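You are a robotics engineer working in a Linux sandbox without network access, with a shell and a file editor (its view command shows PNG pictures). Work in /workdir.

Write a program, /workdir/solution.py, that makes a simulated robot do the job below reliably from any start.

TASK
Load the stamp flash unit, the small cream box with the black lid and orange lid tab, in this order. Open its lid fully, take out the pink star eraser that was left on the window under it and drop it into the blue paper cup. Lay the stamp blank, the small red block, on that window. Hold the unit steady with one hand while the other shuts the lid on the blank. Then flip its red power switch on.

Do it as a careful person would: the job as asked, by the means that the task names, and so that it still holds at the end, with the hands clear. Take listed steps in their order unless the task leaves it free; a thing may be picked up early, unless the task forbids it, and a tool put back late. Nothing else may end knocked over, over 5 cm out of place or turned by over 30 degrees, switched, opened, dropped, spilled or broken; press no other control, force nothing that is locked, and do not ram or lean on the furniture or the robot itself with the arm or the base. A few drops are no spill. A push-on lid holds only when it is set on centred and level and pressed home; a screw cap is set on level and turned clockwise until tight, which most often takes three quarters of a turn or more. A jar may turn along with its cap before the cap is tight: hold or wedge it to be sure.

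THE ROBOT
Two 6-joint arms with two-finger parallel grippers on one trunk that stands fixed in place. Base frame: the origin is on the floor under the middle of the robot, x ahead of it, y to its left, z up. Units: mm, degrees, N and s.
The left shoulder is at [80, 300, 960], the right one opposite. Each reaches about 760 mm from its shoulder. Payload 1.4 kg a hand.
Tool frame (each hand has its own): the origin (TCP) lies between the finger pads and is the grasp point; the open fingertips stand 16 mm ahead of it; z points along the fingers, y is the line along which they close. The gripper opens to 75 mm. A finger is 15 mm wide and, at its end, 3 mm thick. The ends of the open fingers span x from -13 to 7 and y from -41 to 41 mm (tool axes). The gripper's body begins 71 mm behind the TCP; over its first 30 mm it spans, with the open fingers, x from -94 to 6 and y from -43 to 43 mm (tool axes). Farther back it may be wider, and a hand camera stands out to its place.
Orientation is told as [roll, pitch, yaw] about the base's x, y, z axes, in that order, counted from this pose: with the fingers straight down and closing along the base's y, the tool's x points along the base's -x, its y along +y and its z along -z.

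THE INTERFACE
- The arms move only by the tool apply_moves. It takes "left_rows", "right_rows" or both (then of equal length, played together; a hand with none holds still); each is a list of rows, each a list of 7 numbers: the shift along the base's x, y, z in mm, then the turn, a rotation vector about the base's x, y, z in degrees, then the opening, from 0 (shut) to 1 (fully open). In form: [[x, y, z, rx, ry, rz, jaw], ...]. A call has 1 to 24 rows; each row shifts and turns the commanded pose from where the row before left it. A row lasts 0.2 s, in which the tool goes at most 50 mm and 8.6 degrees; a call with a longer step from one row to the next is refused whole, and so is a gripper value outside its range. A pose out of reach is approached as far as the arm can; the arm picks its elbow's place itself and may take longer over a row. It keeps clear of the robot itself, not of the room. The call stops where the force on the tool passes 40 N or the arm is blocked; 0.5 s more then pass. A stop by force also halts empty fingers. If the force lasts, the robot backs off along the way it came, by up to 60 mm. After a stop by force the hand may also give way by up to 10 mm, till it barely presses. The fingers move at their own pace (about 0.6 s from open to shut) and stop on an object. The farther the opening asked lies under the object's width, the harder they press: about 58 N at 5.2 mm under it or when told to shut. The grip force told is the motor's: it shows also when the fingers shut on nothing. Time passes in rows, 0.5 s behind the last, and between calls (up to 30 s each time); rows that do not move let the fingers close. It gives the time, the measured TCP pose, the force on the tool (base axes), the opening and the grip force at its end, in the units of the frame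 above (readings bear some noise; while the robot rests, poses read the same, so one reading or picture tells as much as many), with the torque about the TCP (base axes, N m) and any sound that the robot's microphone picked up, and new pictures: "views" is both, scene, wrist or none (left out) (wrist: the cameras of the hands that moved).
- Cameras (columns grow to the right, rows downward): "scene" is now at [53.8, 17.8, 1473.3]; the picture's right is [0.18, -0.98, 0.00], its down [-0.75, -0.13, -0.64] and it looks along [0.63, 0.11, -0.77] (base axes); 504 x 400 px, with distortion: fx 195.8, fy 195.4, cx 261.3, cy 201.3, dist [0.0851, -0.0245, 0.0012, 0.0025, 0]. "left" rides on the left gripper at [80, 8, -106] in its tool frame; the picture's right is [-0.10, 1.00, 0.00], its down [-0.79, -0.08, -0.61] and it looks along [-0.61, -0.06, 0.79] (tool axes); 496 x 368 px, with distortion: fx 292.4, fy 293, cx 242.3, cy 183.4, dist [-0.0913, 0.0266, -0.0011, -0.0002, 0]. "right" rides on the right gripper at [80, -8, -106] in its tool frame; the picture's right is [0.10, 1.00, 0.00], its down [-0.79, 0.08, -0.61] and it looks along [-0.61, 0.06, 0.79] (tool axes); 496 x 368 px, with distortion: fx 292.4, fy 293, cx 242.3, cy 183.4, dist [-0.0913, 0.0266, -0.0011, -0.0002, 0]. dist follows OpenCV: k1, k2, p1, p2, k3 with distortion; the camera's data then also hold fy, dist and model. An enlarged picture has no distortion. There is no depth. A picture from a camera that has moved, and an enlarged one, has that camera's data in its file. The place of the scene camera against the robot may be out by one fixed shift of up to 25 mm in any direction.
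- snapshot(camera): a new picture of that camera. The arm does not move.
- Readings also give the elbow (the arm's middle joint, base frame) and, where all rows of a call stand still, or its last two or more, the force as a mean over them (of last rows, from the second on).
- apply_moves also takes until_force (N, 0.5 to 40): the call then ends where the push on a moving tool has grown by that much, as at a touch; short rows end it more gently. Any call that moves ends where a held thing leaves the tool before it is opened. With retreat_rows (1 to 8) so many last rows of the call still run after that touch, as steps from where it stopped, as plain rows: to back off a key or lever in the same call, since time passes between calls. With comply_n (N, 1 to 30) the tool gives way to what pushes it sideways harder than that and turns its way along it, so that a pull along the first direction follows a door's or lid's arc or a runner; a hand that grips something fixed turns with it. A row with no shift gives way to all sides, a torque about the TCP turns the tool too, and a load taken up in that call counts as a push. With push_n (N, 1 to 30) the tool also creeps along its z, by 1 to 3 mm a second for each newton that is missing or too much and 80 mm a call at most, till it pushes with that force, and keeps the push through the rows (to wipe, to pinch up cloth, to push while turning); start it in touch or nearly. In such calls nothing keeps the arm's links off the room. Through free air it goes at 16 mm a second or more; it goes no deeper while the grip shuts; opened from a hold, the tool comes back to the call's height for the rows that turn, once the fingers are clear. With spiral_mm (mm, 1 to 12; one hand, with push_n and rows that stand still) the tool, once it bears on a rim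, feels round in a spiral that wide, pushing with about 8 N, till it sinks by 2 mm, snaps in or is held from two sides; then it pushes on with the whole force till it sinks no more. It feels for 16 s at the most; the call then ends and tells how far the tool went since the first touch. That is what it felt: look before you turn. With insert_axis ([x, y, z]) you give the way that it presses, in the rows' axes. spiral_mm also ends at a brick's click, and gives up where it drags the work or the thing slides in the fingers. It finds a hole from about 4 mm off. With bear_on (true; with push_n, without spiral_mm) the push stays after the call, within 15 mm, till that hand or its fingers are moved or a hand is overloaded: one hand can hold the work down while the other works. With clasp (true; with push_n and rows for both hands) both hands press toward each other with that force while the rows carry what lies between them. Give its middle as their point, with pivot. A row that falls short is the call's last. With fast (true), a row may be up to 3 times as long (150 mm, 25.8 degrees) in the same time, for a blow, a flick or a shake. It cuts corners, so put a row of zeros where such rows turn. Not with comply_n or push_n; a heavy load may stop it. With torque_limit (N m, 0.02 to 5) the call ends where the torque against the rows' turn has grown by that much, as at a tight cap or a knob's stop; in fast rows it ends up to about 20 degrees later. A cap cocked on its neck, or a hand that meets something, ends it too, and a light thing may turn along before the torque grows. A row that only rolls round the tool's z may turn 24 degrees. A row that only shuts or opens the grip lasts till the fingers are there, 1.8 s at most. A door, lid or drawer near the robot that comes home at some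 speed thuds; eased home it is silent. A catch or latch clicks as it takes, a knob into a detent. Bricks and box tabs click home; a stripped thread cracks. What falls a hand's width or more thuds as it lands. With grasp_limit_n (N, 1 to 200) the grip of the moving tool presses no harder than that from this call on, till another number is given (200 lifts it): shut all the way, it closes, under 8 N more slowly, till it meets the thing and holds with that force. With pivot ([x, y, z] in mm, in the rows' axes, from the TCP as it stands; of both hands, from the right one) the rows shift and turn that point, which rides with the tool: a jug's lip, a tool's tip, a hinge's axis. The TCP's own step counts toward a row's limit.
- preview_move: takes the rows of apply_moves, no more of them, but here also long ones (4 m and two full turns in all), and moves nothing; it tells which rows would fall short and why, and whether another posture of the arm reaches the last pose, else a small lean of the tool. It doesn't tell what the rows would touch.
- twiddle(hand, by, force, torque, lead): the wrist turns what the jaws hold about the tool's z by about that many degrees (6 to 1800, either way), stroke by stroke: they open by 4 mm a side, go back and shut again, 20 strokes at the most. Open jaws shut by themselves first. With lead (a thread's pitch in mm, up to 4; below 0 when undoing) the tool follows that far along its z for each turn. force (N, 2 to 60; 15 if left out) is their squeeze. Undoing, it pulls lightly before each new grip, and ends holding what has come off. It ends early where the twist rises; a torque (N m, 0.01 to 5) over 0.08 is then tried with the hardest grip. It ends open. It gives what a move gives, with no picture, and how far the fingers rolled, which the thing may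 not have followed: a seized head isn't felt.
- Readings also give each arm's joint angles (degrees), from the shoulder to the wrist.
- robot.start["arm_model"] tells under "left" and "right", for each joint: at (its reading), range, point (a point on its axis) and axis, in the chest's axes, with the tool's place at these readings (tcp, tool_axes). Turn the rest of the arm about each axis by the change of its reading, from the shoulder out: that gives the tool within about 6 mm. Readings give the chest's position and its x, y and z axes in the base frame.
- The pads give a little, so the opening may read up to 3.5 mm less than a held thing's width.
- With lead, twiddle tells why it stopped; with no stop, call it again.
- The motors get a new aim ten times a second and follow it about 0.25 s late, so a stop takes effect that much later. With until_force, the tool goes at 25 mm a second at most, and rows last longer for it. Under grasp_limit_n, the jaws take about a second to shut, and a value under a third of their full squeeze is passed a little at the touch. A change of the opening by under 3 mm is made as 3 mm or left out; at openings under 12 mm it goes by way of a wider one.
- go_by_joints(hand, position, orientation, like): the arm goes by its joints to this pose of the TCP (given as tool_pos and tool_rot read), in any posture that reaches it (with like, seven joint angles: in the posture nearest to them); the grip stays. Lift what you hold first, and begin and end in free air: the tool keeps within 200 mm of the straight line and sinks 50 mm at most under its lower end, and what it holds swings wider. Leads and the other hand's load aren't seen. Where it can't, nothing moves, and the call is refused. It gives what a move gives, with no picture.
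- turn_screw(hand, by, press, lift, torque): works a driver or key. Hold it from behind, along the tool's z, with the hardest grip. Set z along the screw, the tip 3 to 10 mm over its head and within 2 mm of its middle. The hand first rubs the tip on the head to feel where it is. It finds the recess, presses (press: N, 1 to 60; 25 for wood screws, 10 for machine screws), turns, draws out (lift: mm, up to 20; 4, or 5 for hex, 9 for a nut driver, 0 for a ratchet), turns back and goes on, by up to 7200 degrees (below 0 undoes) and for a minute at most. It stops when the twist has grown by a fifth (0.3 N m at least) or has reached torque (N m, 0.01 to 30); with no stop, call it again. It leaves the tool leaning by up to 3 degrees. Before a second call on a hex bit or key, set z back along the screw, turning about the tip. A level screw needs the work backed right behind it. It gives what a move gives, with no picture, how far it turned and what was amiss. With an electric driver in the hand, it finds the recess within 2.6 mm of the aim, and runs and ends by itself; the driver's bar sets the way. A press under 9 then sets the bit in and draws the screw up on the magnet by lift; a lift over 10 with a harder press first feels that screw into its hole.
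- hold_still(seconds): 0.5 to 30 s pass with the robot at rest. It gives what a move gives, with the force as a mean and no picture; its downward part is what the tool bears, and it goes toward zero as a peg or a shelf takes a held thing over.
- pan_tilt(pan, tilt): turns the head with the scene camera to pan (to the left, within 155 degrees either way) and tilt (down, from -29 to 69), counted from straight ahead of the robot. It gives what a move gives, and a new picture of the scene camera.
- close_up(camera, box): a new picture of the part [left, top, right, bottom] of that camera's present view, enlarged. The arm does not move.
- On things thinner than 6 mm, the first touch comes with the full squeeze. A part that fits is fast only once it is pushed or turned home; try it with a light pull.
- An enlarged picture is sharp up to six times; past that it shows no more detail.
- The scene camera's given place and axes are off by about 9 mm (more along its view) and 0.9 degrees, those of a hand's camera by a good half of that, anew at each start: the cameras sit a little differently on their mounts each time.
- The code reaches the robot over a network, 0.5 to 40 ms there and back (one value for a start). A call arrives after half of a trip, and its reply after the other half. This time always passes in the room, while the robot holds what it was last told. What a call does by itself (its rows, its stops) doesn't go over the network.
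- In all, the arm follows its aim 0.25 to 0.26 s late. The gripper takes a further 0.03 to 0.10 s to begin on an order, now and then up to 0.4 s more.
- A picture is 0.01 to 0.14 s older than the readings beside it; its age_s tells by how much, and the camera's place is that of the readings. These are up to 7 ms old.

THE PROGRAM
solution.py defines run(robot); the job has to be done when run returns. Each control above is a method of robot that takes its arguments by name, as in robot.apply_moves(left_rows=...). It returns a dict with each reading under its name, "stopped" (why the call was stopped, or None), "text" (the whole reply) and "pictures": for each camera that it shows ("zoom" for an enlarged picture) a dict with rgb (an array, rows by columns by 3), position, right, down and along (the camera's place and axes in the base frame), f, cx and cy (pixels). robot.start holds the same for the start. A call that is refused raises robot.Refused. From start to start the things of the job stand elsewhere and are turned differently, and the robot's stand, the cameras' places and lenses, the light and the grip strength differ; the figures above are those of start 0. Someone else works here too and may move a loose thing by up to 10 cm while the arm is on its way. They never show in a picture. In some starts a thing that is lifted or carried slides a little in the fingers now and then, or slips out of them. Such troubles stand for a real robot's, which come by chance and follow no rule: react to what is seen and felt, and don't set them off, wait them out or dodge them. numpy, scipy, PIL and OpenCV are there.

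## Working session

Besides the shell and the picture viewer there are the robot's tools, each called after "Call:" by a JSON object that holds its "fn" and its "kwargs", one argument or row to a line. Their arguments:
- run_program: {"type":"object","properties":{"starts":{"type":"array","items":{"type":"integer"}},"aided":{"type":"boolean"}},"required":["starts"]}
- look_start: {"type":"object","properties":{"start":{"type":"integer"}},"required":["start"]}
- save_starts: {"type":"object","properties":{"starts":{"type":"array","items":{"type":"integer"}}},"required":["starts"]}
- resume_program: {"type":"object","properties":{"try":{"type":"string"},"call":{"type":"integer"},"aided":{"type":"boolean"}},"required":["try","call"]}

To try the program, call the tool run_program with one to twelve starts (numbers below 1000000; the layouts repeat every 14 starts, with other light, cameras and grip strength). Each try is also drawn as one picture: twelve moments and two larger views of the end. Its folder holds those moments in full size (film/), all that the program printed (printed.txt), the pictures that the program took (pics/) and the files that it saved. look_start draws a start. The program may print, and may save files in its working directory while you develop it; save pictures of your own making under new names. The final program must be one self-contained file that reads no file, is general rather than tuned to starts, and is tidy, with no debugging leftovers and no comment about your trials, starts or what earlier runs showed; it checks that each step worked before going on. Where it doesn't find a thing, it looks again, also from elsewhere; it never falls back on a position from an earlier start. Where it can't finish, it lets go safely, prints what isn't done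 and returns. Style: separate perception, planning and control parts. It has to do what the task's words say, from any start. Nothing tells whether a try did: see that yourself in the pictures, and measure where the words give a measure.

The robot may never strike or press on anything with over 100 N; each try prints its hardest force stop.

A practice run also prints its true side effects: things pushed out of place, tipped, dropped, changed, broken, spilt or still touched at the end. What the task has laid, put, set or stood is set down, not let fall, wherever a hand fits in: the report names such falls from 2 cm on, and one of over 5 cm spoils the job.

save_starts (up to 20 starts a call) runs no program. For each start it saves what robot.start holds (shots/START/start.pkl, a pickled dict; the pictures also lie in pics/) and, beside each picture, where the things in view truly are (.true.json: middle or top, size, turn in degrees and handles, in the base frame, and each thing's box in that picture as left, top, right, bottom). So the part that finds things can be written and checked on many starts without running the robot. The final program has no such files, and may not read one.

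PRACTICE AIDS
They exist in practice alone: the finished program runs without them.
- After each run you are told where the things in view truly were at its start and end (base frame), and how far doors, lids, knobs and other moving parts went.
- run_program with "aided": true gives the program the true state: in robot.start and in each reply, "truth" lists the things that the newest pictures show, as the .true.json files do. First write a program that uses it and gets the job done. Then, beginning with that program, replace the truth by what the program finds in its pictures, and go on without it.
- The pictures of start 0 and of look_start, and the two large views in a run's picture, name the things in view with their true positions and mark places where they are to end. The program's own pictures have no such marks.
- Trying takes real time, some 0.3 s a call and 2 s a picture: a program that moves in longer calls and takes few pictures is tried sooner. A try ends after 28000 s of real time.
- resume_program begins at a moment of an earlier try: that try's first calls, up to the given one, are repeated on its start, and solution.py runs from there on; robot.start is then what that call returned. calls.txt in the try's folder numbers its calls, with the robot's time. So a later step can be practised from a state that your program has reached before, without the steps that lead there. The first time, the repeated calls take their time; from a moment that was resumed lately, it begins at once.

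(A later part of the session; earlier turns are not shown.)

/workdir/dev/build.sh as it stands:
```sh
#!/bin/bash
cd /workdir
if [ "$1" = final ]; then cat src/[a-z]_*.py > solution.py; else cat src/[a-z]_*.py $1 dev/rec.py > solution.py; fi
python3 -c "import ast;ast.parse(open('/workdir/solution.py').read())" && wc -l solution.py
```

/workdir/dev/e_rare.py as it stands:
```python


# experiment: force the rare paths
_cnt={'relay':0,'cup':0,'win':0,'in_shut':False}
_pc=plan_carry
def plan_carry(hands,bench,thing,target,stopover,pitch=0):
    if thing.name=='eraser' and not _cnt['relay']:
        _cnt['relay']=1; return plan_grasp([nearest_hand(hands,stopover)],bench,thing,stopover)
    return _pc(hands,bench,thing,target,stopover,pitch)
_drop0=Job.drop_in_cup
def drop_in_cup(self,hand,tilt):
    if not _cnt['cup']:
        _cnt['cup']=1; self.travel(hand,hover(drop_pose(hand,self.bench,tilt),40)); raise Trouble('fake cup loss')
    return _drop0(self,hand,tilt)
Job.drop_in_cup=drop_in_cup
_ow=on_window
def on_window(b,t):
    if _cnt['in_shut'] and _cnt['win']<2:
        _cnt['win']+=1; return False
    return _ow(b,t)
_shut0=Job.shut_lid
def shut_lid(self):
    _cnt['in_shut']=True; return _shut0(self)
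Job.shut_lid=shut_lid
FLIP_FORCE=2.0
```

```bash
cd /workdir; dev/build.sh dev/e_rare.py; cat dev/s.sh dev/n.sh
```

```text
1788 solution.py
#!/bin/bash
cd /workdir/runs
for r in $1_start*; do echo -n "$r: "; grep -h "settle\|!\|PRINT" $r/notes.txt | grep -v "held thing lef\|Done" | sed 's/  */ /g; s/\[ /[/g' | awk '/settle/{split($0,a,"err "); printf "%s %s | ", $1, a[2]; next}{printf "%s | ", substr($0,1,70)}' ; echo; done | sed 's/\] \[[^]]*\] n /]/g'
#!/bin/bash
# n.sh run from to : compact notes
awk -v a=$2 -v b=$3 '{n=substr($1,2)+0; if(n>=a&&n<=b)print}' /workdir/runs/$1/notes.txt | sed 's/  */ /g; s/\[ /[/g; s/np.float64//g' | grep -v "${4:-ZZZ}" | cut -c1-${W:-190}
```

Call:
{"fn": "run_program", "kwargs": {
  "starts": [2,10],
  "aided": true
}}

```text
start 2: the program ran to its end; ended at 540 s after 333 calls; force stops 0; side effects: none; picture: runs/022_start2/film.png
truly, at the start (base frame, mm): flash unit lid middle [633.0, -37.0, 991.0], turned to -0.0 degrees (shut 0.0, open 100.0); treat cup middle [476.0, -292.0, 915.0], turned -103.0 degrees; stamp blank middle [477.0, 172.0, 891.0], turned -12.0 degrees; stamp flash unit middle [620.0, -50.0, 931.0], turned -45.0 degrees; stamp flash unit power switch middle [497.0, -74.0, 916.0], turned to -0.0 degrees (shut 0.0, open 48.0); sign pouch middle [470.0, 400.0, 881.0], turned -91.0 degrees; sign pouch middle [474.0, 394.0, 882.0], turned -93.0 degrees; bunting flag middle [475.0, -420.0, 880.0], its own corners [[410.0, -365.0, 880.0], [410.0, -475.0, 880.0], [540.0, -475.0, 880.0], [540.0, -365.0, 880.0]], 100% lying open; mini notebook drawer middle [581.0, 318.0, 759.0], slid to 0.0 (shut 0.0, open 315.0); heat bench ribbon spool drawer middle [581.0, -348.0, 759.0], slid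 to 0.0 (shut 0.0, open 315.0); laminator power switch middle [580.0, 425.0, 934.0], turned to -0.0 degrees (shut 0.0, open 48.0); bar tack machine sew button middle [582.0, -490.0, 934.0], slid to -0.0 (shut 0.0, open 3.0); stamp flash unit flash button middle [624.0, -145.0, 964.0], slid to -0.0 (shut 0.0, open 3.0); presser foot middle [660.0, -326.0, 995.0], slid to 30.0 (shut 0.0, open 30.0); bar tack machine power switch middle [587.0, -570.0, 984.0], turned to -0.0 degrees (shut 0.0, open 48.0); laminator middle [710.0, 390.0, 960.0], turned -90.0 degrees
truly, at the end (base frame, mm): flash unit lid middle [633.0, -37.0, 992.0], turned to 0.2 degrees (shut 0.0, open 100.0); treat cup middle [475.0, -292.0, 915.0], turned -103.0 degrees; stamp flash unit middle [620.0, -50.0, 931.0], turned -45.0 degrees; stamp flash unit power switch middle [498.0, -73.0, 928.0], turned to 48.0 degrees (shut 0.0, open 48.0); bunting flag middle [475.0, -420.0, 880.0], its own corners [[410.0, -365.0, 880.0], [410.0, -475.0, 880.0], [540.0, -475.0, 880.0], [540.0, -365.0, 880.0]], 100% lying open; sign pouch middle [470.0, 400.0, 881.0], turned -91.0 degrees; sign pouch middle [474.0, 394.0, 882.0], turned -93.0 degrees; bar tack machine sew button middle [582.0, -490.0, 934.0], slid to -0.0 (shut 0.0, open 3.0); laminator power switch middle [580.0, 425.0, 934.0], turned to -0.0 degrees (shut 0.0, open 48.0); bar tack machine power switch middle [587.0, -570.0, 984.0], turned to -0.0 degrees (shut 0.0, open 48.0); tacker needle bar middle [650.0, -355.0, 1026.0], slid to -0.0 (shut 0.0, open 40.0); thread reel middle [650.0, -490.0, 1154.0], turned -90.0 degrees; presser foot middle [660.0, -326.0, 995.0], slid to 30.0 (shut 0.0, open 30.0); tacker handwheel middle [650.0, -623.0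, 1085.0], turned to 0.0 degrees (shut 0.0, open 360.0); laminator middle [710.0, 390.0, 960.0], turned -90.0 degrees; heat bench ribbon spool drawer middle [581.0, -348.0, 759.0], slid to 0.0 (shut 0.0, open 315.0)
truly, parts that move: flash unit lid turns from 0 (shut) to 100 (open) degrees: -0 at the start, -0 to 100 on the way, 0.2 at the end; stamp flash unit power switch turns from 0 (shut) to 48 (open) degrees: -0 at the start, -0 to 48 on the way, 48 at the end; mini notebook drawer slides from 0 (shut) to 315 (open) mm: 0 at the start, 0 to 0 on the way, 0 at the end; heat bench ribbon spool drawer slides from 0 (shut) to 315 (open) mm: 0 at the start, 0 to 0 on the way, 0 at the end; laminator power switch turns from 0 (shut) to 48 (open) degrees: -0 at the start, -0 to -0 on the way, -0 at the end; bar tack machine sew button slides from 0 (shut) to 3 (open) mm: -0 at the start, -0 to -0 on the way, -0 at the end; stamp flash unit flash button slides from 0 (shut) to 3 (open) mm: -0 at the start, -0 to -0 on the way, -0 at the end; presser foot slides from 0 (shut) to 30 (open) mm: 30 at the start, 30 to 30 on the way, 30 at the end
bin_eraser: fake cup loss
shut_lid: the blank is no longer on the window
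switch_on: the switch is still off
Done: the eraser is in the cup, the blank lies under the shut lid, and the unit is on.

start 10: the program ran to its end; ended at 482 s after 299 calls; force stops 0; side effects: none; picture: runs/022_start10/film.png
truly, at the start (base frame, mm): flash unit lid middle [633.0, -37.0, 991.0], turned to -0.0 degrees (shut 0.0, open 100.0); treat cup middle [468.0, -240.0, 915.0], turned 0.0 degrees; stamp blank middle [444.0, 141.0, 891.0], turned 136.0 degrees; stamp flash unit middle [620.0, -50.0, 931.0], turned -45.0 degrees; stamp flash unit power switch middle [497.0, -74.0, 916.0], turned to -0.0 degrees (shut 0.0, open 48.0); sign pouch middle [470.0, 400.0, 881.0], turned -91.0 degrees; sign pouch middle [474.0, 394.0, 882.0], turned -93.0 degrees; bunting flag middle [475.0, -420.0, 880.0], its own corners [[410.0, -365.0, 880.0], [410.0, -475.0, 880.0], [540.0, -475.0, 880.0], [540.0, -365.0, 880.0]], 100% lying open; mini notebook drawer middle [581.0, 318.0, 759.0], slid to 0.0 (shut 0.0, open 315.0); heat bench ribbon spool drawer middle [581.0, -348.0, 759.0], slid to 0.0 (shut 0.0, open 315.0); bar tack machine sew button middle [582.0, -490.0, 934.0], slid to -0.0 (shut 0.0, open 3.0); stamp flash unit flash button middle [624.0, -145.0, 964.0], slid to -0.0 (shut 0.0, open 3.0); presser foot middle [660.0, -326.0, 995.0], slid to 30.0 (shut 0.0, open 30.0); bar tack machine power switch middle [587.0, -570.0, 984.0], turned to -0.0 degrees (shut 0.0, open 48.0); laminator middle [710.0, 390.0, 960.0], turned -90.0 degrees
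truly, at the end (base frame, mm): flash unit lid middle [633.0, -37.0, 992.0], turned to 0.2 degrees (shut 0.0, open 100.0); treat cup middle [468.0, -240.0, 915.0], turned 0.0 degrees; stamp flash unit middle [620.0, -50.0, 931.0], turned -45.0 degrees; stamp flash unit power switch middle [497.0, -74.0, 928.0], turned to 47.5 degrees (shut 0.0, open 48.0); sign pouch middle [470.0, 400.0, 881.0], turned -91.0 degrees; sign pouch middle [474.0, 394.0, 882.0], turned -93.0 degrees; bunting flag middle [475.0, -420.0, 880.0], its own corners [[410.0, -365.0, 880.0], [410.0, -475.0, 880.0], [540.0, -475.0, 880.0], [540.0, -365.0, 880.0]], 100% lying open; laminator power switch middle [580.0, 425.0, 934.0], turned to -0.0 degrees (shut 0.0, open 48.0); bar tack machine sew button middle [582.0, -490.0, 934.0], slid to -0.0 (shut 0.0, open 3.0); tacker needle bar middle [650.0, -355.0, 1026.0], slid to -0.0 (shut 0.0, open 40.0); bar tack machine power switch middle [587.0, -570.0, 984.0], turned to -0.0 degrees (shut 0.0, open 48.0); thread reel middle [650.0, -490.0, 1154.0], turned -90.0 degrees; presser foot middle [660.0, -326.0, 995.0], slid to 30.0 (shut 0.0, open 30.0); tacker handwheel middle [650.0, -623.0, 1085.0], turned to 0.0 degrees (shut 0.0, open 360.0); stamp flash unit flash button middle [624.0, -145.0, 964.0], slid to -0.0 (shut 0.0, open 3.0); laminator middle [710.0, 390.0, 960.0], turned -90.0 degrees
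truly, parts that move: flash unit lid turns from 0 (shut) to 100 (open) degrees: -0 at the start, -0 to 100 on the way, 0.2 at the end; stamp flash unit power switch turns from 0 (shut) to 48 (open) degrees: -0 at the start, -0 to 47.5 on the way, 47.5 at the end; mini notebook drawer slides from 0 (shut) to 315 (open) mm: 0 at the start, 0 to 0 on the way, 0 at the end; heat bench ribbon spool drawer slides from 0 (shut) to 315 (open) mm: 0 at the start, 0 to 0 on the way, 0 at the end; bar tack machine sew button slides from 0 (shut) to 3 (open) mm: -0 at the start, -0 to -0 on the way, -0 at the end; stamp flash unit flash button slides from 0 (shut) to 3 (open) mm: -0 at the start, -0 to -0 on the way, -0 at the end; presser foot slides from 0 (shut) to 30 (open) mm: 30 at the start, 30 to 30 on the way, 30 at the end; bar tack machine power switch turns from 0 (shut) to 48 (open) degrees: -0 at the start, -0 to -0 on the way, -0 at the end
bin_eraser: fake cup loss
shut_lid: the blank is no longer on the window
Done: the eraser is in the cup, the blank lies under the shut lid, and the unit is on.
```

```bash
cd /workdir; dev/build.sh; cat dev/rec.py | head -80
```

```text
1763 solution.py


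# ---- development recorder (not part of the final program)
import pickle as _pickle, traceback as _tb
np.set_printoptions(suppress=True, precision=1, linewidth=220)
class _Rec:
    def __init__(s, robot):
        s._r=robot; s.start=robot.start; s.Refused=robot.Refused; s.log=[('start',{},robot.start)]; s.T={}; s._t(robot.start)
    def _t(s,r):
        for t in r.get('truth',[]): s.T[t['name']]=t
    def __getattr__(s,n):
        f=getattr(s._r,n)
        def g(**k):
            r=f(**k); s.log.append((n,k,r)); s._t(r)
            odd={a:b for a,b in r.items() if (a=='stopped' and b) or 'hand' in a or 'sound' in a or 'hear' in a or 'micro' in a}
            if odd: note('   !',str(odd)[:200])
            return r
        return g
_notes=[]; _rec=None; _job=None
def note(*a): _notes.append(f'[{len(_rec.log)-1}] '+' '.join(f'{x:.2f}' if isinstance(x,(float,np.floating)) else str(x) for x in a))
def _draw(view,parts,name):
    im=view.rgb.copy(); o=Outline(view,parts,3)
    for p,s in zip(o.pixels,view.shows(o.pixels)): cv2.circle(im,tuple(np.round(p).astype(int)),0,(0,255,0) if s else (255,0,255),-1)
    cv2.imwrite(f'd{len(_rec.log)-1:03d}_{name}.png',im[...,::-1])
def _wrap(owner,name,after=None,before=None):
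    f=owner[name] if isinstance(owner,dict) else getattr(owner,name)
    def g(*a,**k):
        pre=before(*a,**k) if before else None
        r=f(*a,**k)
        if after: after(r,pre,*a,**k)
        return r
    g.__name__=name
    owner.__setitem__(name,g) if isinstance(owner,dict) else setattr(owner,name,g)
_U=lambda p:_job.bench.unit.local(p) if _job.bench.unit else p
_V=lambda p:p@_job.bench.unit.R if _job.bench.unit else p
def _init(r,pre,job,robot):
    global _job; _job=job
_wrap(Job,'__init__',_init)
for _n in 'survey open_lid bin_eraser lay_blank shut_lid switch_on take set_down drop_in_cup eraser_is_in_cup fork_lid swing_lid unfork_lid'.split():
    _wrap(Job,_n,None,lambda job,*a,_n=_n,**k:note('==',_n,job.attempt,'t',job.rig.state['time']))
_fits=[]
_wrap(Fit,'__init__',lambda r,pre,f,*a,**k:_fits.append(f) or _fits.__delitem__(slice(0,-3)))
def _sh(f): return f'share {f.share():.2f} '+' '.join(f'{k[:3]}{a}/{b}' for k,(a,b) in f.matched.items())
def _fix(r,pre,h,view,parts,*a):
    f=_fits[-1]; note('  fix',h.side,'OK' if r is not None else 'FAIL',_U(h.pose.p),'d',_V(h.pose.p-pre.p),turn_between(pre.R,h.pose.R),'x',f.x[9:],_sh(f))
    x=f.x.copy(); x[:9]*=r is None; v,p=f.model(np.linalg.lstsq(f.root,x,rcond=None)[0]); _draw(v,p+(h.load.shape(h.pose@h.hold) if h.load else []),'fix')
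_wrap(Hand,'fix',_fix,lambda h,*a:h.pose)
_wrap(Hand,'calibrate_mount',lambda r,pre,h:note('  mount',h.side,_fits[-1].x,_fits[-1].share()))
_wrap(globals(),'fit_hold',lambda r,pre,*a:note('  hold',_fits[-1].x,_sh(_fits[-1])))
_wrap(Hand,'settle',lambda r,pre,h,g,*a:note('  settle',h.side,_U(g.p),'err',_V(h.pose.p-g.p),turn_between(g.R,h.pose.R),'n',len(_rec.log)-pre),lambda *a:len(_rec.log))
_wrap(Hand,'push',lambda r,pre,h,g,F,*a:note('  push',h.side,'F',_V(F),'lag',_V(h.pose.p-g.p),'rot',_V(turn_between(g.R,h.pose.R)),'ft',_V(h.read('ft_force')),'ang %.1f'%fork_angle(_job.bench.unit,h.pose),'gap',h.gap))
_wrap(Hand,'set_gap',lambda r,pre,h,g,*a,**k:note('  gap',h.side,float(g),h.gap,float(h.read('grasp_force'))))
_wrap(Head,'find_unit',lambda r,pre,h:note('  unit',r and (r.p,round(r.yaw,1)),h.error,_sh(_fits[-1])))
def _fu(r,pre,view,b,*a): note('  fit_unit',r,b.unit.p,b.unit.yaw,'lid',float(b.lid),b.lever,_sh(_fits[-1])); _draw(view,b.fixture(),'unit')
_wrap(globals(),'fit_unit',_fu)
def _ft(r,pre,view,b,t,spot):
    note('  thing',t.name,r,*((t.place.p,'u',_U(t.place.p),round(t.place.yaw),t.rests.index(t.rest)) if r else (spot,)))
    _draw(view,t.parts() if r else [],t.name) if r else None
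_wrap(globals(),'fit_thing',_ft)
_wrap(globals(),'fit_lever',lambda r,pre,v,b:note('  lever',r,float(b.lever),[round(f.share('lever'),2) for f in _fits]))
_wrap(Job,'bear_down',lambda r,pre,j,h,p:note('  bear',h.read('ft_force'),_V(h.pose.p-p.p)))
_wrap(Hand,'travel',lambda r,pre,h,g,o:note('  travel',h.side,'err',h.pose.p-g.p))
_wrap(globals(),'pink_in_cup',lambda r,pre,*a:note('  pink',r))
_wrap(globals(),'plan_grasp',lambda r,pre,*a:note('  grasp',r.hand.side,'tilt',tilt_of(r.pose),'w',r.width,'rel',tilt_of(r.release),'pitch',r.pitch,'to',_U(r.release.p),'az',heading(r.pose.R[:,2]),heading(r.release.R[:,2])))
_run=run
def run(robot):
    global _rec
    _rec=_Rec(robot)
    import builtins
    globals()['print']=lambda *a:(note('PRINT',*a),builtins.print(*a))
    try: _run(_rec)
    except Exception: note(_tb.format_exc()); raise
    finally:
        _pickle.dump(_rec.log,open('log.pkl','wb')); open('notes.txt','w').write('\n'.join(_notes)+'\n')
```

Call:
{"fn": "run_program", "kwargs": {
  "starts": [100,101,102,103,104,105,106,107,108,109,110,111]
}}

```text
start 100: the program ran to its end; ended at 424 s after 253 calls; force stops 0; side effects: none; picture: runs/023_start100/film.png
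truly, at the start (base frame, mm): flash unit lid middle [633.0, -37.0, 991.0], turned to -0.0 degrees (shut 0.0, open 100.0); treat cup middle [476.0, -292.0, 915.0], turned -103.0 degrees; stamp blank middle [477.0, 172.0, 891.0], turned -12.0 degrees; stamp flash unit middle [620.0, -50.0, 931.0], turned -45.0 degrees; stamp flash unit power switch middle [497.0, -74.0, 916.0], turned to -0.0 degrees (shut 0.0, open 48.0); sign pouch middle [470.0, 400.0, 881.0], turned -91.0 degrees; sign pouch middle [474.0, 394.0, 882.0], turned -93.0 degrees; bunting flag middle [475.0, -420.0, 880.0], its own corners [[410.0, -365.0, 880.0], [410.0, -475.0, 880.0], [540.0, -475.0, 880.0], [540.0, -365.0, 880.0]], 100% lying open; heat bench ribbon spool drawer middle [581.0, -348.0, 759.0], slid to 0.0 (shut 0.0, open 315.0); mini notebook drawer middle [581.0, 318.0, 759.0], slid to 0.0 (shut 0.0, open 315.0); laminator power switch middle [580.0, 425.0, 934.0], turned to -0.0 degrees (shut 0.0, open 48.0); stamp flash unit flash button middle [624.0, -145.0, 964.0], slid to -0.0 (shut 0.0, open 3.0); presser foot middle [660.0, -326.0, 995.0], slid to 30.0 (shut 0.0, open 30.0); bar tack machine power switch middle [587.0, -570.0, 984.0], turned to -0.0 degrees (shut 0.0, open 48.0); laminator middle [710.0, 390.0, 960.0], turned -90.0 degrees
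truly, at the end (base frame, mm): flash unit lid middle [633.0, -37.0, 992.0], turned to 0.3 degrees (shut 0.0, open 100.0); treat cup middle [476.0, -292.0, 915.0], turned -103.0 degrees; stamp flash unit middle [620.0, -50.0, 931.0], turned -45.0 degrees; stamp flash unit power switch middle [498.0, -74.0, 928.0], turned to 47.9 degrees (shut 0.0, open 48.0); bunting flag middle [475.0, -420.0, 880.0], its own corners [[410.0, -365.0, 880.0], [410.0, -475.0, 880.0], [540.0, -475.0, 880.0], [540.0, -365.0, 880.0]], 100% lying open; sign pouch middle [470.0, 400.0, 881.0], turned -91.0 degrees; sign pouch middle [474.0, 394.0, 882.0], turned -93.0 degrees; bar tack machine sew button middle [582.0, -490.0, 934.0], slid to -0.0 (shut 0.0, open 3.0); laminator power switch middle [580.0, 425.0, 934.0], turned to -0.0 degrees (shut 0.0, open 48.0); bar tack machine power switch middle [587.0, -570.0, 984.0], turned to -0.0 degrees (shut 0.0, open 48.0); thread reel middle [650.0, -490.0, 1154.0], turned -90.0 degrees; presser foot middle [660.0, -326.0, 995.0], slid to 30.0 (shut 0.0, open 30.0); tacker handwheel middle [650.0, -623.0, 1085.0], turned to 0.0 degrees (shut 0.0, open 360.0); stamp flash unit flash button middle [624.0, -145.0, 964.0], slid to -0.0 (shut 0.0, open 3.0); heat bench ribbon spool drawer middle [581.0, -348.0, 759.0], slid to 0.0 (shut 0.0, open 315.0); laminator middle [710.0, 390.0, 960.0], turned -90.0 degrees
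truly, parts that move: flash unit lid turns from 0 (shut) to 100 (open) degrees: -0 at the start, -0 to 100 on the way, 0.3 at the end; stamp flash unit power switch turns from 0 (shut) to 48 (open) degrees: -0 at the start, -0 to 47.9 on the way, 47.9 at the end; heat bench ribbon spool drawer slides from 0 (shut) to 315 (open) mm: 0 at the start, 0 to 0 on the way, 0 at the end; mini notebook drawer slides from 0 (shut) to 315 (open) mm: 0 at the start, 0 to 0 on the way, 0 at the end; laminator power switch turns from 0 (shut) to 48 (open) degrees: -0 at the start, -0 to -0 on the way, -0 at the end; stamp flash unit flash button slides from 0 (shut) to 3 (open) mm: -0 at the start, -0 to -0 on the way, -0 at the end; presser foot slides from 0 (shut) to 30 (open) mm: 30 at the start, 30 to 30 on the way, 30 at the end; bar tack machine power switch turns from 0 (shut) to 48 (open) degrees: -0 at the start, -0 to -0 on the way, -0 at the end
shut_lid: the blank is no longer on the window
Done: the eraser is in the cup, the blank lies under the shut lid, and the unit is on.

start 101: the program ran to its end; ended at 321 s after 192 calls; force stops 0; side effects: none; picture: runs/023_start101/film.png
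truly, at the start (base frame, mm): flash unit lid middle [733.0, 63.0, 991.0], turned to -0.0 degrees (shut 0.0, open 100.0); treat cup middle [603.0, -145.0, 915.0], turned 93.0 degrees; stamp blank middle [631.0, 254.0, 891.0], turned 91.0 degrees; stamp flash unit middle [720.0, 50.0, 931.0], turned -45.0 degrees; stamp flash unit power switch middle [597.0, 26.0, 916.0], turned to -0.0 degrees (shut 0.0, open 48.0); bunting flag middle [575.0, -320.0, 880.0], its own corners [[510.0, -265.0, 880.0], [510.0, -375.0, 880.0], [640.0, -375.0, 880.0], [640.0, -265.0, 880.0]], 100% lying open; sign pouch middle [574.0, 494.0, 882.0], turned -93.0 degrees; sign pouch middle [570.0, 500.0, 881.0], turned -91.0 degrees; heat bench ribbon spool drawer middle [681.0, -248.0, 759.0], slid to 0.0 (shut 0.0, open 315.0); mini notebook drawer middle [681.0, 418.0, 759.0], slid to 0.0 (shut 0.0, open 315.0); bar tack machine power switch middle [687.0, -470.0, 984.0], turned to -0.0 degrees (shut 0.0, open 48.0); presser foot middle [760.0, -226.0, 995.0], slid to 30.0 (shut 0.0, open 30.0); stamp flash unit flash button middle [724.0, -45.0, 964.0], slid to -0.0 (shut 0.0, open 3.0)
truly, at the end (base frame, mm): flash unit lid middle [733.0, 63.0, 992.0], turned to 0.3 degrees (shut 0.0, open 100.0); treat cup middle [603.0, -145.0, 915.0], turned 93.0 degrees; stamp blank middle [697.0, 100.0, 971.0], turned 67.0 degrees; stamp flash unit middle [720.0, 50.0, 931.0], turned -45.0 degrees; stamp flash unit power switch middle [598.0, 27.0, 928.0], turned to 48.0 degrees (shut 0.0, open 48.0); bunting flag middle [575.0, -320.0, 880.0], its own corners [[510.0, -265.0, 880.0], [510.0, -375.0, 880.0], [640.0, -375.0, 880.0], [640.0, -265.0, 880.0]], 100% lying open; sign pouch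 middle [570.0, 500.0, 881.0], turned -91.0 degrees; sign pouch middle [574.0, 494.0, 882.0], turned -93.0 degrees; bar tack machine power switch middle [687.0, -470.0, 984.0], turned to -0.0 degrees (shut 0.0, open 48.0); bar tack machine sew button middle [682.0, -390.0, 934.0], slid to -0.0 (shut 0.0, open 3.0); laminator power switch middle [680.0, 525.0, 934.0], turned to -0.0 degrees (shut 0.0, open 48.0); thread reel middle [750.0, -390.0, 1154.0], turned -90.0 degrees; tacker handwheel middle [750.0, -523.0, 1085.0], turned to 0.0 degrees (shut 0.0, open 360.0); tacker needle bar middle [750.0, -255.0, 1026.0], slid to -0.0 (shut 0.0, open 40.0); presser foot middle [760.0, -226.0, 995.0], slid to 30.0 (shut 0.0, open 30.0); mini notebook drawer middle [681.0, 418.0, 759.0], slid to 0.0 (shut 0.0, open 315.0)
truly, parts that move: flash unit lid turns from 0 (shut) to 100 (open) degrees: -0 at the start, -0 to 100 on the way, 0.3 at the end; stamp flash unit power switch turns from 0 (shut) to 48 (open) degrees: -0 at the start, -0 to 48 on the way, 48 at the end; heat bench ribbon spool drawer slides from 0 (shut) to 315 (open) mm: 0 at the start, 0 to 0 on the way, 0 at the end; mini notebook drawer slides from 0 (shut) to 315 (open) mm: 0 at the start, 0 to 0 on the way, 0 at the end; bar tack machine power switch turns from 0 (shut) to 48 (open) degrees: -0 at the start, -0 to -0 on the way, -0 at the end; presser foot slides from 0 (shut) to 30 (open) mm: 30 at the start, 30 to 30 on the way, 30 at the end; stamp flash unit flash button slides from 0 (shut) to 3 (open) mm: -0 at the start, -0 to -0 on the way, -0 at the end; laminator power switch turns from 0 (shut) to 48 (open) degrees: -0 at the start, -0 to -0 on the way, -0 at the end
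Done: the eraser is in the cup, the blank lies under the shut lid, and the unit is on.

start 102: the program ran to its end; ended at 149 s after 124 calls; force stops 0; side effects: none; picture: runs/023_start102/film.png
truly, at the start (base frame, mm): flash unit lid middle [733.0, 63.0, 991.0], turned to -0.0 degrees (shut 0.0, open 100.0); treat cup middle [567.0, -211.0, 915.0], turned 147.0 degrees; stamp blank middle [595.0, 232.0, 891.0], turned -72.0 degrees; stamp flash unit middle [720.0, 50.0, 931.0], turned -45.0 degrees; stamp flash unit power switch middle [597.0, 26.0, 916.0], turned to -0.0 degrees (shut 0.0, open 48.0); bunting flag middle [575.0, -320.0, 880.0], its own corners [[510.0, -265.0, 880.0], [510.0, -375.0, 880.0], [640.0, -375.0, 880.0], [640.0, -265.0, 880.0]], 100% lying open; sign pouch middle [574.0, 494.0, 882.0], turned -93.0 degrees; sign pouch middle [570.0, 500.0, 881.0], turned -91.0 degrees; heat bench ribbon spool drawer middle [681.0, -248.0, 759.0], slid to 0.0 (shut 0.0, open 315.0); mini notebook drawer middle [681.0, 418.0, 759.0], slid to 0.0 (shut 0.0, open 315.0); bar tack machine power switch middle [687.0, -470.0, 984.0], turned to -0.0 degrees (shut 0.0, open 48.0); presser foot middle [760.0, -226.0, 995.0], slid to 30.0 (shut 0.0, open 30.0); stamp flash unit flash button middle [724.0, -45.0, 964.0], slid to -0.0 (shut 0.0, open 3.0)
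truly, at the end (base frame, mm): flash unit lid middle [789.0, 119.0, 1055.0], turned to 100.0 degrees (shut 0.0, open 100.0); star eraser middle [561.0, -207.0, 891.0], turned -122.0 degrees; treat cup middle [567.0, -211.0, 915.0], turned 147.0 degrees; stamp blank middle [595.0, 232.0, 891.0], turned -72.0 degrees; flash window top [722.0, 52.0, 960.0], turned -45.0 degrees; stamp flash unit middle [720.0, 50.0, 931.0], turned -45.0 degrees; stamp flash unit power switch middle [597.0, 26.0, 916.0], turned to -0.0 degrees (shut 0.0, open 48.0); bunting flag middle [575.0, -320.0, 880.0], its own corners [[510.0, -265.0, 880.0], [510.0, -375.0, 880.0], [640.0, -375.0, 880.0], [640.0, -265.0, 880.0]], 100% lying open; sign pouch middle [574.0, 494.0, 882.0], turned -93.0 degrees; sign pouch middle [570.0, 500.0, 881.0], turned -91.0 degrees; bar tack machine power switch middle [687.0, -470.0, 984.0], turned to -0.0 degrees (shut 0.0, open 48.0); bar tack machine sew button middle [682.0, -390.0, 934.0], slid to -0.0 (shut 0.0, open 3.0); laminator power switch middle [680.0, 525.0, 934.0], turned to -0.0 degrees (shut 0.0, open 48.0); thread reel middle [750.0, -390.0, 1154.0], turned -90.0 degrees; tacker handwheel middle [750.0, -523.0, 1085.0], turned to 0.0 degrees (shut 0.0, open 360.0); tacker needle bar middle [750.0, -255.0, 1026.0], slid to -0.0 (shut 0.0, open 40.0)
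truly, parts that move: flash unit lid turns from 0 (shut) to 100 (open) degrees: -0 at the start, -0 to 100 on the way, 100 at the end; stamp flash unit power switch turns from 0 (shut) to 48 (open) degrees: -0 at the start, -0 to -0 on the way, -0 at the end; heat bench ribbon spool drawer slides from 0 (shut) to 315 (open) mm: 0 at the start, 0 to 0 on the way, 0 at the end; mini notebook drawer slides from 0 (shut) to 315 (open) mm: 0 at the start, 0 to 0 on the way, 0 at the end; bar tack machine power switch turns from 0 (shut) to 48 (open) degrees: -0 at the start, -0 to -0 on the way, -0 at the end; presser foot slides from 0 (shut) to 30 (open) mm: 30 at the start, 30 to 30 on the way, 30 at the end; stamp flash unit flash button slides from 0 (shut) to 3 (open) mm: -0 at the start, -0 to -0 on the way, -0 at the end; laminator power switch turns from 0 (shut) to 48 (open) degrees: -0 at the start, -0 to -0 on the way, -0 at the end
bin_eraser: found no way to look from above
bin_eraser: found no way to look from above
bin_eraser: found no way to look from above
bin_eraser: found no way to look from above
bin_eraser: found no way to look from above
Giving up (found no way to look from above). Not done: drop the eraser into the cup; lay the blank on the window; shut the lid; switch the unit on

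start 103: the program ran to its end; ended at 323 s after 199 calls; force stops 0; side effects: none; picture: runs/023_start103/film.png
truly, at the start (base frame, mm): flash unit lid middle [633.0, -87.0, 991.0], turned to -0.0 degrees (shut 0.0, open 100.0); treat cup middle [473.0, -353.0, 915.0], turned 45.0 degrees; stamp blank middle [479.0, 183.0, 891.0], turned 119.0 degrees; stamp flash unit middle [620.0, -100.0, 931.0], turned -45.0 degrees; stamp flash unit power switch middle [497.0, -124.0, 916.0], turned to -0.0 degrees (shut 0.0, open 48.0); sign pouch middle [470.0, 350.0, 881.0], turned -91.0 degrees; sign pouch middle [474.0, 344.0, 882.0], turned -93.0 degrees; bunting flag middle [475.0, -470.0, 880.0], its own corners [[410.0, -415.0, 880.0], [410.0, -525.0, 880.0], [540.0, -525.0, 880.0], [540.0, -415.0, 880.0]], 100% lying open; laminator power switch middle [580.0, 375.0, 934.0], turned to -0.0 degrees (shut 0.0, open 48.0); mini notebook drawer middle [581.0, 268.0, 759.0], slid to 0.0 (shut 0.0, open 315.0); heat bench ribbon spool drawer middle [581.0, -398.0, 759.0], slid to 0.0 (shut 0.0, open 315.0); stamp flash unit flash button middle [624.0, -195.0, 964.0], slid to -0.0 (shut 0.0, open 3.0); bar tack machine sew button middle [582.0, -540.0, 934.0], slid to -0.0 (shut 0.0, open 3.0); presser foot middle [660.0, -376.0, 995.0], slid to 30.0 (shut 0.0, open 30.0); laminator middle [710.0, 340.0, 960.0], turned -90.0 degrees; bar tack machine power switch middle [587.0, -620.0, 984.0], turned to -0.0 degrees (shut 0.0, open 48.0)
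truly, at the end (base frame, mm): flash unit lid middle [633.0, -87.0, 992.0], turned to 0.2 degrees (shut 0.0, open 100.0); treat cup middle [473.0, -353.0, 915.0], turned 45.0 degrees; stamp blank middle [624.0, -97.0, 971.0], turned 108.0 degrees; stamp flash unit middle [620.0, -100.0, 931.0], turned -45.0 degrees; stamp flash unit power switch middle [498.0, -123.0, 928.0], turned to 48.0 degrees (shut 0.0, open 48.0); sign pouch middle [470.0, 350.0, 881.0], turned -91.0 degrees; sign pouch middle [474.0, 344.0, 882.0], turned -93.0 degrees; bunting flag middle [475.0, -470.0, 880.0], its own corners [[410.0, -415.0, 880.0], [410.0, -525.0, 880.0], [540.0, -525.0, 880.0], [540.0, -415.0, 880.0]], 100% lying open; laminator power switch middle [580.0, 375.0, 934.0], turned to -0.0 degrees (shut 0.0, open 48.0); tacker needle bar middle [650.0, -405.0, 1026.0], slid to -0.0 (shut 0.0, open 40.0); bar tack machine sew button middle [582.0, -540.0, 934.0], slid to -0.0 (shut 0.0, open 3.0); presser foot middle [660.0, -376.0, 995.0], slid to 30.0 (shut 0.0, open 30.0); stamp flash unit flash button middle [624.0, -195.0, 964.0], slid to -0.0 (shut 0.0, open 3.0); thread reel middle [650.0, -540.0, 1154.0], turned -90.0 degrees; bar tack machine power switch middle [587.0, -620.0, 984.0], turned to -0.0 degrees (shut 0.0, open 48.0); heat bench ribbon spool drawer middle [581.0, -398.0, 759.0], slid to 0.0 (shut 0.0, open 315.0)
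truly, parts that move: flash unit lid turns from 0 (shut) to 100 (open) degrees: -0 at the start, -0 to 100 on the way, 0.2 at the end; stamp flash unit power switch turns from 0 (shut) to 48 (open) degrees: -0 at the start, -0 to 48 on the way, 48 at the end; laminator power switch turns from 0 (shut) to 48 (open) degrees: -0 at the start, -0 to -0 on the way, -0 at the end; mini notebook drawer slides from 0 (shut) to 315 (open) mm: 0 at the start, 0 to 0 on the way, 0 at the end; heat bench ribbon spool drawer slides from 0 (shut) to 315 (open) mm: 0 at the start, 0 to 0 on the way, 0 at the end; stamp flash unit flash button slides from 0 (shut) to 3 (open) mm: -0 at the start, -0 to -0 on the way, -0 at the end; bar tack machine sew button slides from 0 (shut) to 3 (open) mm: -0 at the start, -0 to -0 on the way, -0 at the end; presser foot slides from 0 (shut) to 30 (open) mm: 30 at the start, 30 to 30 on the way, 30 at the end
lay_blank: the blank is no longer where it was
Done: the eraser is in the cup, the blank lies under the shut lid, and the unit is on.

start 104: the program ran to its end; ended at 308 s after 187 calls; force stops 0; side effects: none; picture: runs/023_start104/film.png
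truly, at the start (base frame, mm): flash unit lid middle [683.0, -87.0, 991.0], turned to -0.0 degrees (shut 0.0, open 100.0); treat cup middle [510.0, -348.0, 915.0], turned 73.0 degrees; stamp blank middle [534.0, 76.0, 891.0], turned -30.0 degrees; stamp flash unit middle [670.0, -100.0, 931.0], turned -45.0 degrees; stamp flash unit power switch middle [547.0, -124.0, 916.0], turned to -0.0 degrees (shut 0.0, open 48.0); sign pouch middle [520.0, 350.0, 881.0], turned -91.0 degrees; sign pouch middle [524.0, 344.0, 882.0], turned -93.0 degrees; mini notebook drawer middle [631.0, 268.0, 759.0], slid to 0.0 (shut 0.0, open 315.0); bunting flag middle [525.0, -470.0, 880.0], its own corners [[460.0, -415.0, 880.0], [460.0, -525.0, 880.0], [590.0, -525.0, 880.0], [590.0, -415.0, 880.0]], 100% lying open; heat bench ribbon spool drawer middle [631.0, -398.0, 759.0], slid to 0.0 (shut 0.0, open 315.0); laminator middle [760.0, 340.0, 960.0], turned -90.0 degrees; stamp flash unit flash button middle [674.0, -195.0, 964.0], slid to -0.0 (shut 0.0, open 3.0); bar tack machine sew button middle [632.0, -540.0, 934.0], slid to -0.0 (shut 0.0, open 3.0); presser foot middle [710.0, -376.0, 995.0], slid to 30.0 (shut 0.0, open 30.0)
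truly, at the end (base frame, mm): flash unit lid middle [683.0, -87.0, 992.0], turned to 0.2 degrees (shut 0.0, open 100.0); treat cup middle [510.0, -348.0, 915.0], turned 73.0 degrees; stamp blank middle [674.0, -97.0, 971.0], turned -71.0 degrees; stamp flash unit middle [670.0, -100.0, 931.0], turned -45.0 degrees; stamp flash unit power switch middle [548.0, -123.0, 928.0], turned to 48.0 degrees (shut 0.0, open 48.0); bunting flag middle [525.0, -470.0, 880.0], its own corners [[460.0, -415.0, 880.0], [460.0, -525.0, 880.0], [590.0, -525.0, 880.0], [590.0, -415.0, 880.0]], 100% lying open; sign pouch middle [520.0, 350.0, 881.0], turned -91.0 degrees; sign pouch middle [524.0, 344.0, 882.0], turned -93.0 degrees; laminator power switch middle [630.0, 375.0, 934.0], turned to -0.0 degrees (shut 0.0, open 48.0); tacker needle bar middle [700.0, -405.0, 1026.0], slid to -0.0 (shut 0.0, open 40.0); bar tack machine sew button middle [632.0, -540.0, 934.0], slid to -0.0 (shut 0.0, open 3.0); presser foot middle [710.0, -376.0, 995.0], slid to 30.0 (shut 0.0, open 30.0); bar tack machine power switch middle [637.0, -620.0, 984.0], turned to -0.0 degrees (shut 0.0, open 48.0); thread reel middle [700.0, -540.0, 1154.0], turned -90.0 degrees; stamp flash unit flash button middle [674.0, -195.0, 964.0], slid to -0.0 (shut 0.0, open 3.0); heat bench ribbon spool drawer middle [631.0, -398.0, 759.0], slid to 0.0 (shut 0.0, open 315.0)
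truly, parts that move: flash unit lid turns from 0 (shut) to 100 (open) degrees: -0 at the start, -0 to 100 on the way, 0.2 at the end; stamp flash unit power switch turns from 0 (shut) to 48 (open) degrees: -0 at the start, -0 to 48 on the way, 48 at the end; mini notebook drawer slides from 0 (shut) to 315 (open) mm: 0 at the start, 0 to 0 on the way, 0 at the end; heat bench ribbon spool drawer slides from 0 (shut) to 315 (open) mm: 0 at the start, 0 to 0 on the way, 0 at the end; stamp flash unit flash button slides from 0 (shut) to 3 (open) mm: -0 at the start, -0 to -0 on the way, -0 at the end; bar tack machine sew button slides from 0 (shut) to 3 (open) mm: -0 at the start, -0 to -0 on the way, -0 at the end; presser foot slides from 0 (shut) to 30 (open) mm: 30 at the start, 30 to 30 on the way, 30 at the end; laminator power switch turns from 0 (shut) to 48 (open) degrees: -0 at the start, -0 to -0 on the way, -0 at the end
Done: the eraser is in the cup, the blank lies under the shut lid, and the unit is on.

start 105: the program ran to its end; ended at 327 s after 201 calls; force stops 0; side effects: none; picture: runs/023_start105/film.png
truly, at the start (base frame, mm): flash unit lid middle [683.0, -37.0, 991.0], turned to -0.0 degrees (shut 0.0, open 100.0); treat cup middle [564.0, -260.0, 915.0], turned 105.0 degrees; stamp blank middle [598.0, 137.0, 891.0], turned -36.0 degrees; stamp flash unit middle [670.0, -50.0, 931.0], turned -45.0 degrees; stamp flash unit power switch middle [547.0, -74.0, 916.0], turned to -0.0 degrees (shut 0.0, open 48.0); sign pouch middle [524.0, 394.0, 882.0], turned -93.0 degrees; sign pouch middle [520.0, 400.0, 881.0], turned -91.0 degrees; bunting flag middle [525.0, -420.0, 880.0], its own corners [[460.0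, -365.0, 880.0], [460.0, -475.0, 880.0], [590.0, -475.0, 880.0], [590.0, -365.0, 880.0]], 100% lying open; mini notebook drawer middle [631.0, 318.0, 759.0], slid to 0.0 (shut 0.0, open 315.0); heat bench ribbon spool drawer middle [631.0, -348.0, 759.0], slid to 0.0 (shut 0.0, open 315.0); stamp flash unit flash button middle [674.0, -145.0, 964.0], slid to -0.0 (shut 0.0, open 3.0); presser foot middle [710.0, -326.0, 995.0], slid to 30.0 (shut 0.0, open 30.0); bar tack machine power switch middle [637.0, -570.0, 984.0], turned to -0.0 degrees (shut 0.0, open 48.0); laminator middle [760.0, 390.0, 960.0], turned -90.0 degrees; thread reel middle [700.0, -490.0, 1154.0], turned -90.0 degrees
truly, at the end (base frame, mm): flash unit lid middle [683.0, -37.0, 992.0], turned to 0.2 degrees (shut 0.0, open 100.0); treat cup middle [564.0, -260.0, 915.0], turned 105.0 degrees; stamp flash unit middle [670.0, -50.0, 931.0], turned -45.0 degrees; stamp flash unit power switch middle [548.0, -73.0, 928.0], turned to 48.0 degrees (shut 0.0, open 48.0); bunting flag middle [525.0, -420.0, 880.0], its own corners [[460.0, -365.0, 880.0], [460.0, -475.0, 880.0], [590.0, -475.0, 880.0], [590.0, -365.0, 880.0]], 100% lying open; sign pouch middle [520.0, 400.0, 881.0], turned -91.0 degrees; sign pouch middle [524.0, 394.0, 882.0], turned -93.0 degrees; laminator power switch middle [630.0, 425.0, 934.0], turned to -0.0 degrees (shut 0.0, open 48.0); bar tack machine sew button middle [632.0, -490.0, 934.0], slid to -0.0 (shut 0.0, open 3.0); bar tack machine power switch middle [637.0, -570.0, 984.0], turned to -0.0 degrees (shut 0.0, open 48.0); thread reel middle [700.0, -490.0, 1154.0], turned -90.0 degrees; presser foot middle [710.0, -326.0, 995.0], slid to 30.0 (shut 0.0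, open 30.0); tacker handwheel middle [700.0, -623.0, 1085.0], turned to 0.0 degrees (shut 0.0, open 360.0); stamp flash unit flash button middle [674.0, -145.0, 964.0], slid to -0.0 (shut 0.0, open 3.0); heat bench ribbon spool drawer middle [631.0, -348.0, 759.0], slid to 0.0 (shut 0.0, open 315.0); laminator middle [760.0, 390.0, 960.0], turned -90.0 degrees
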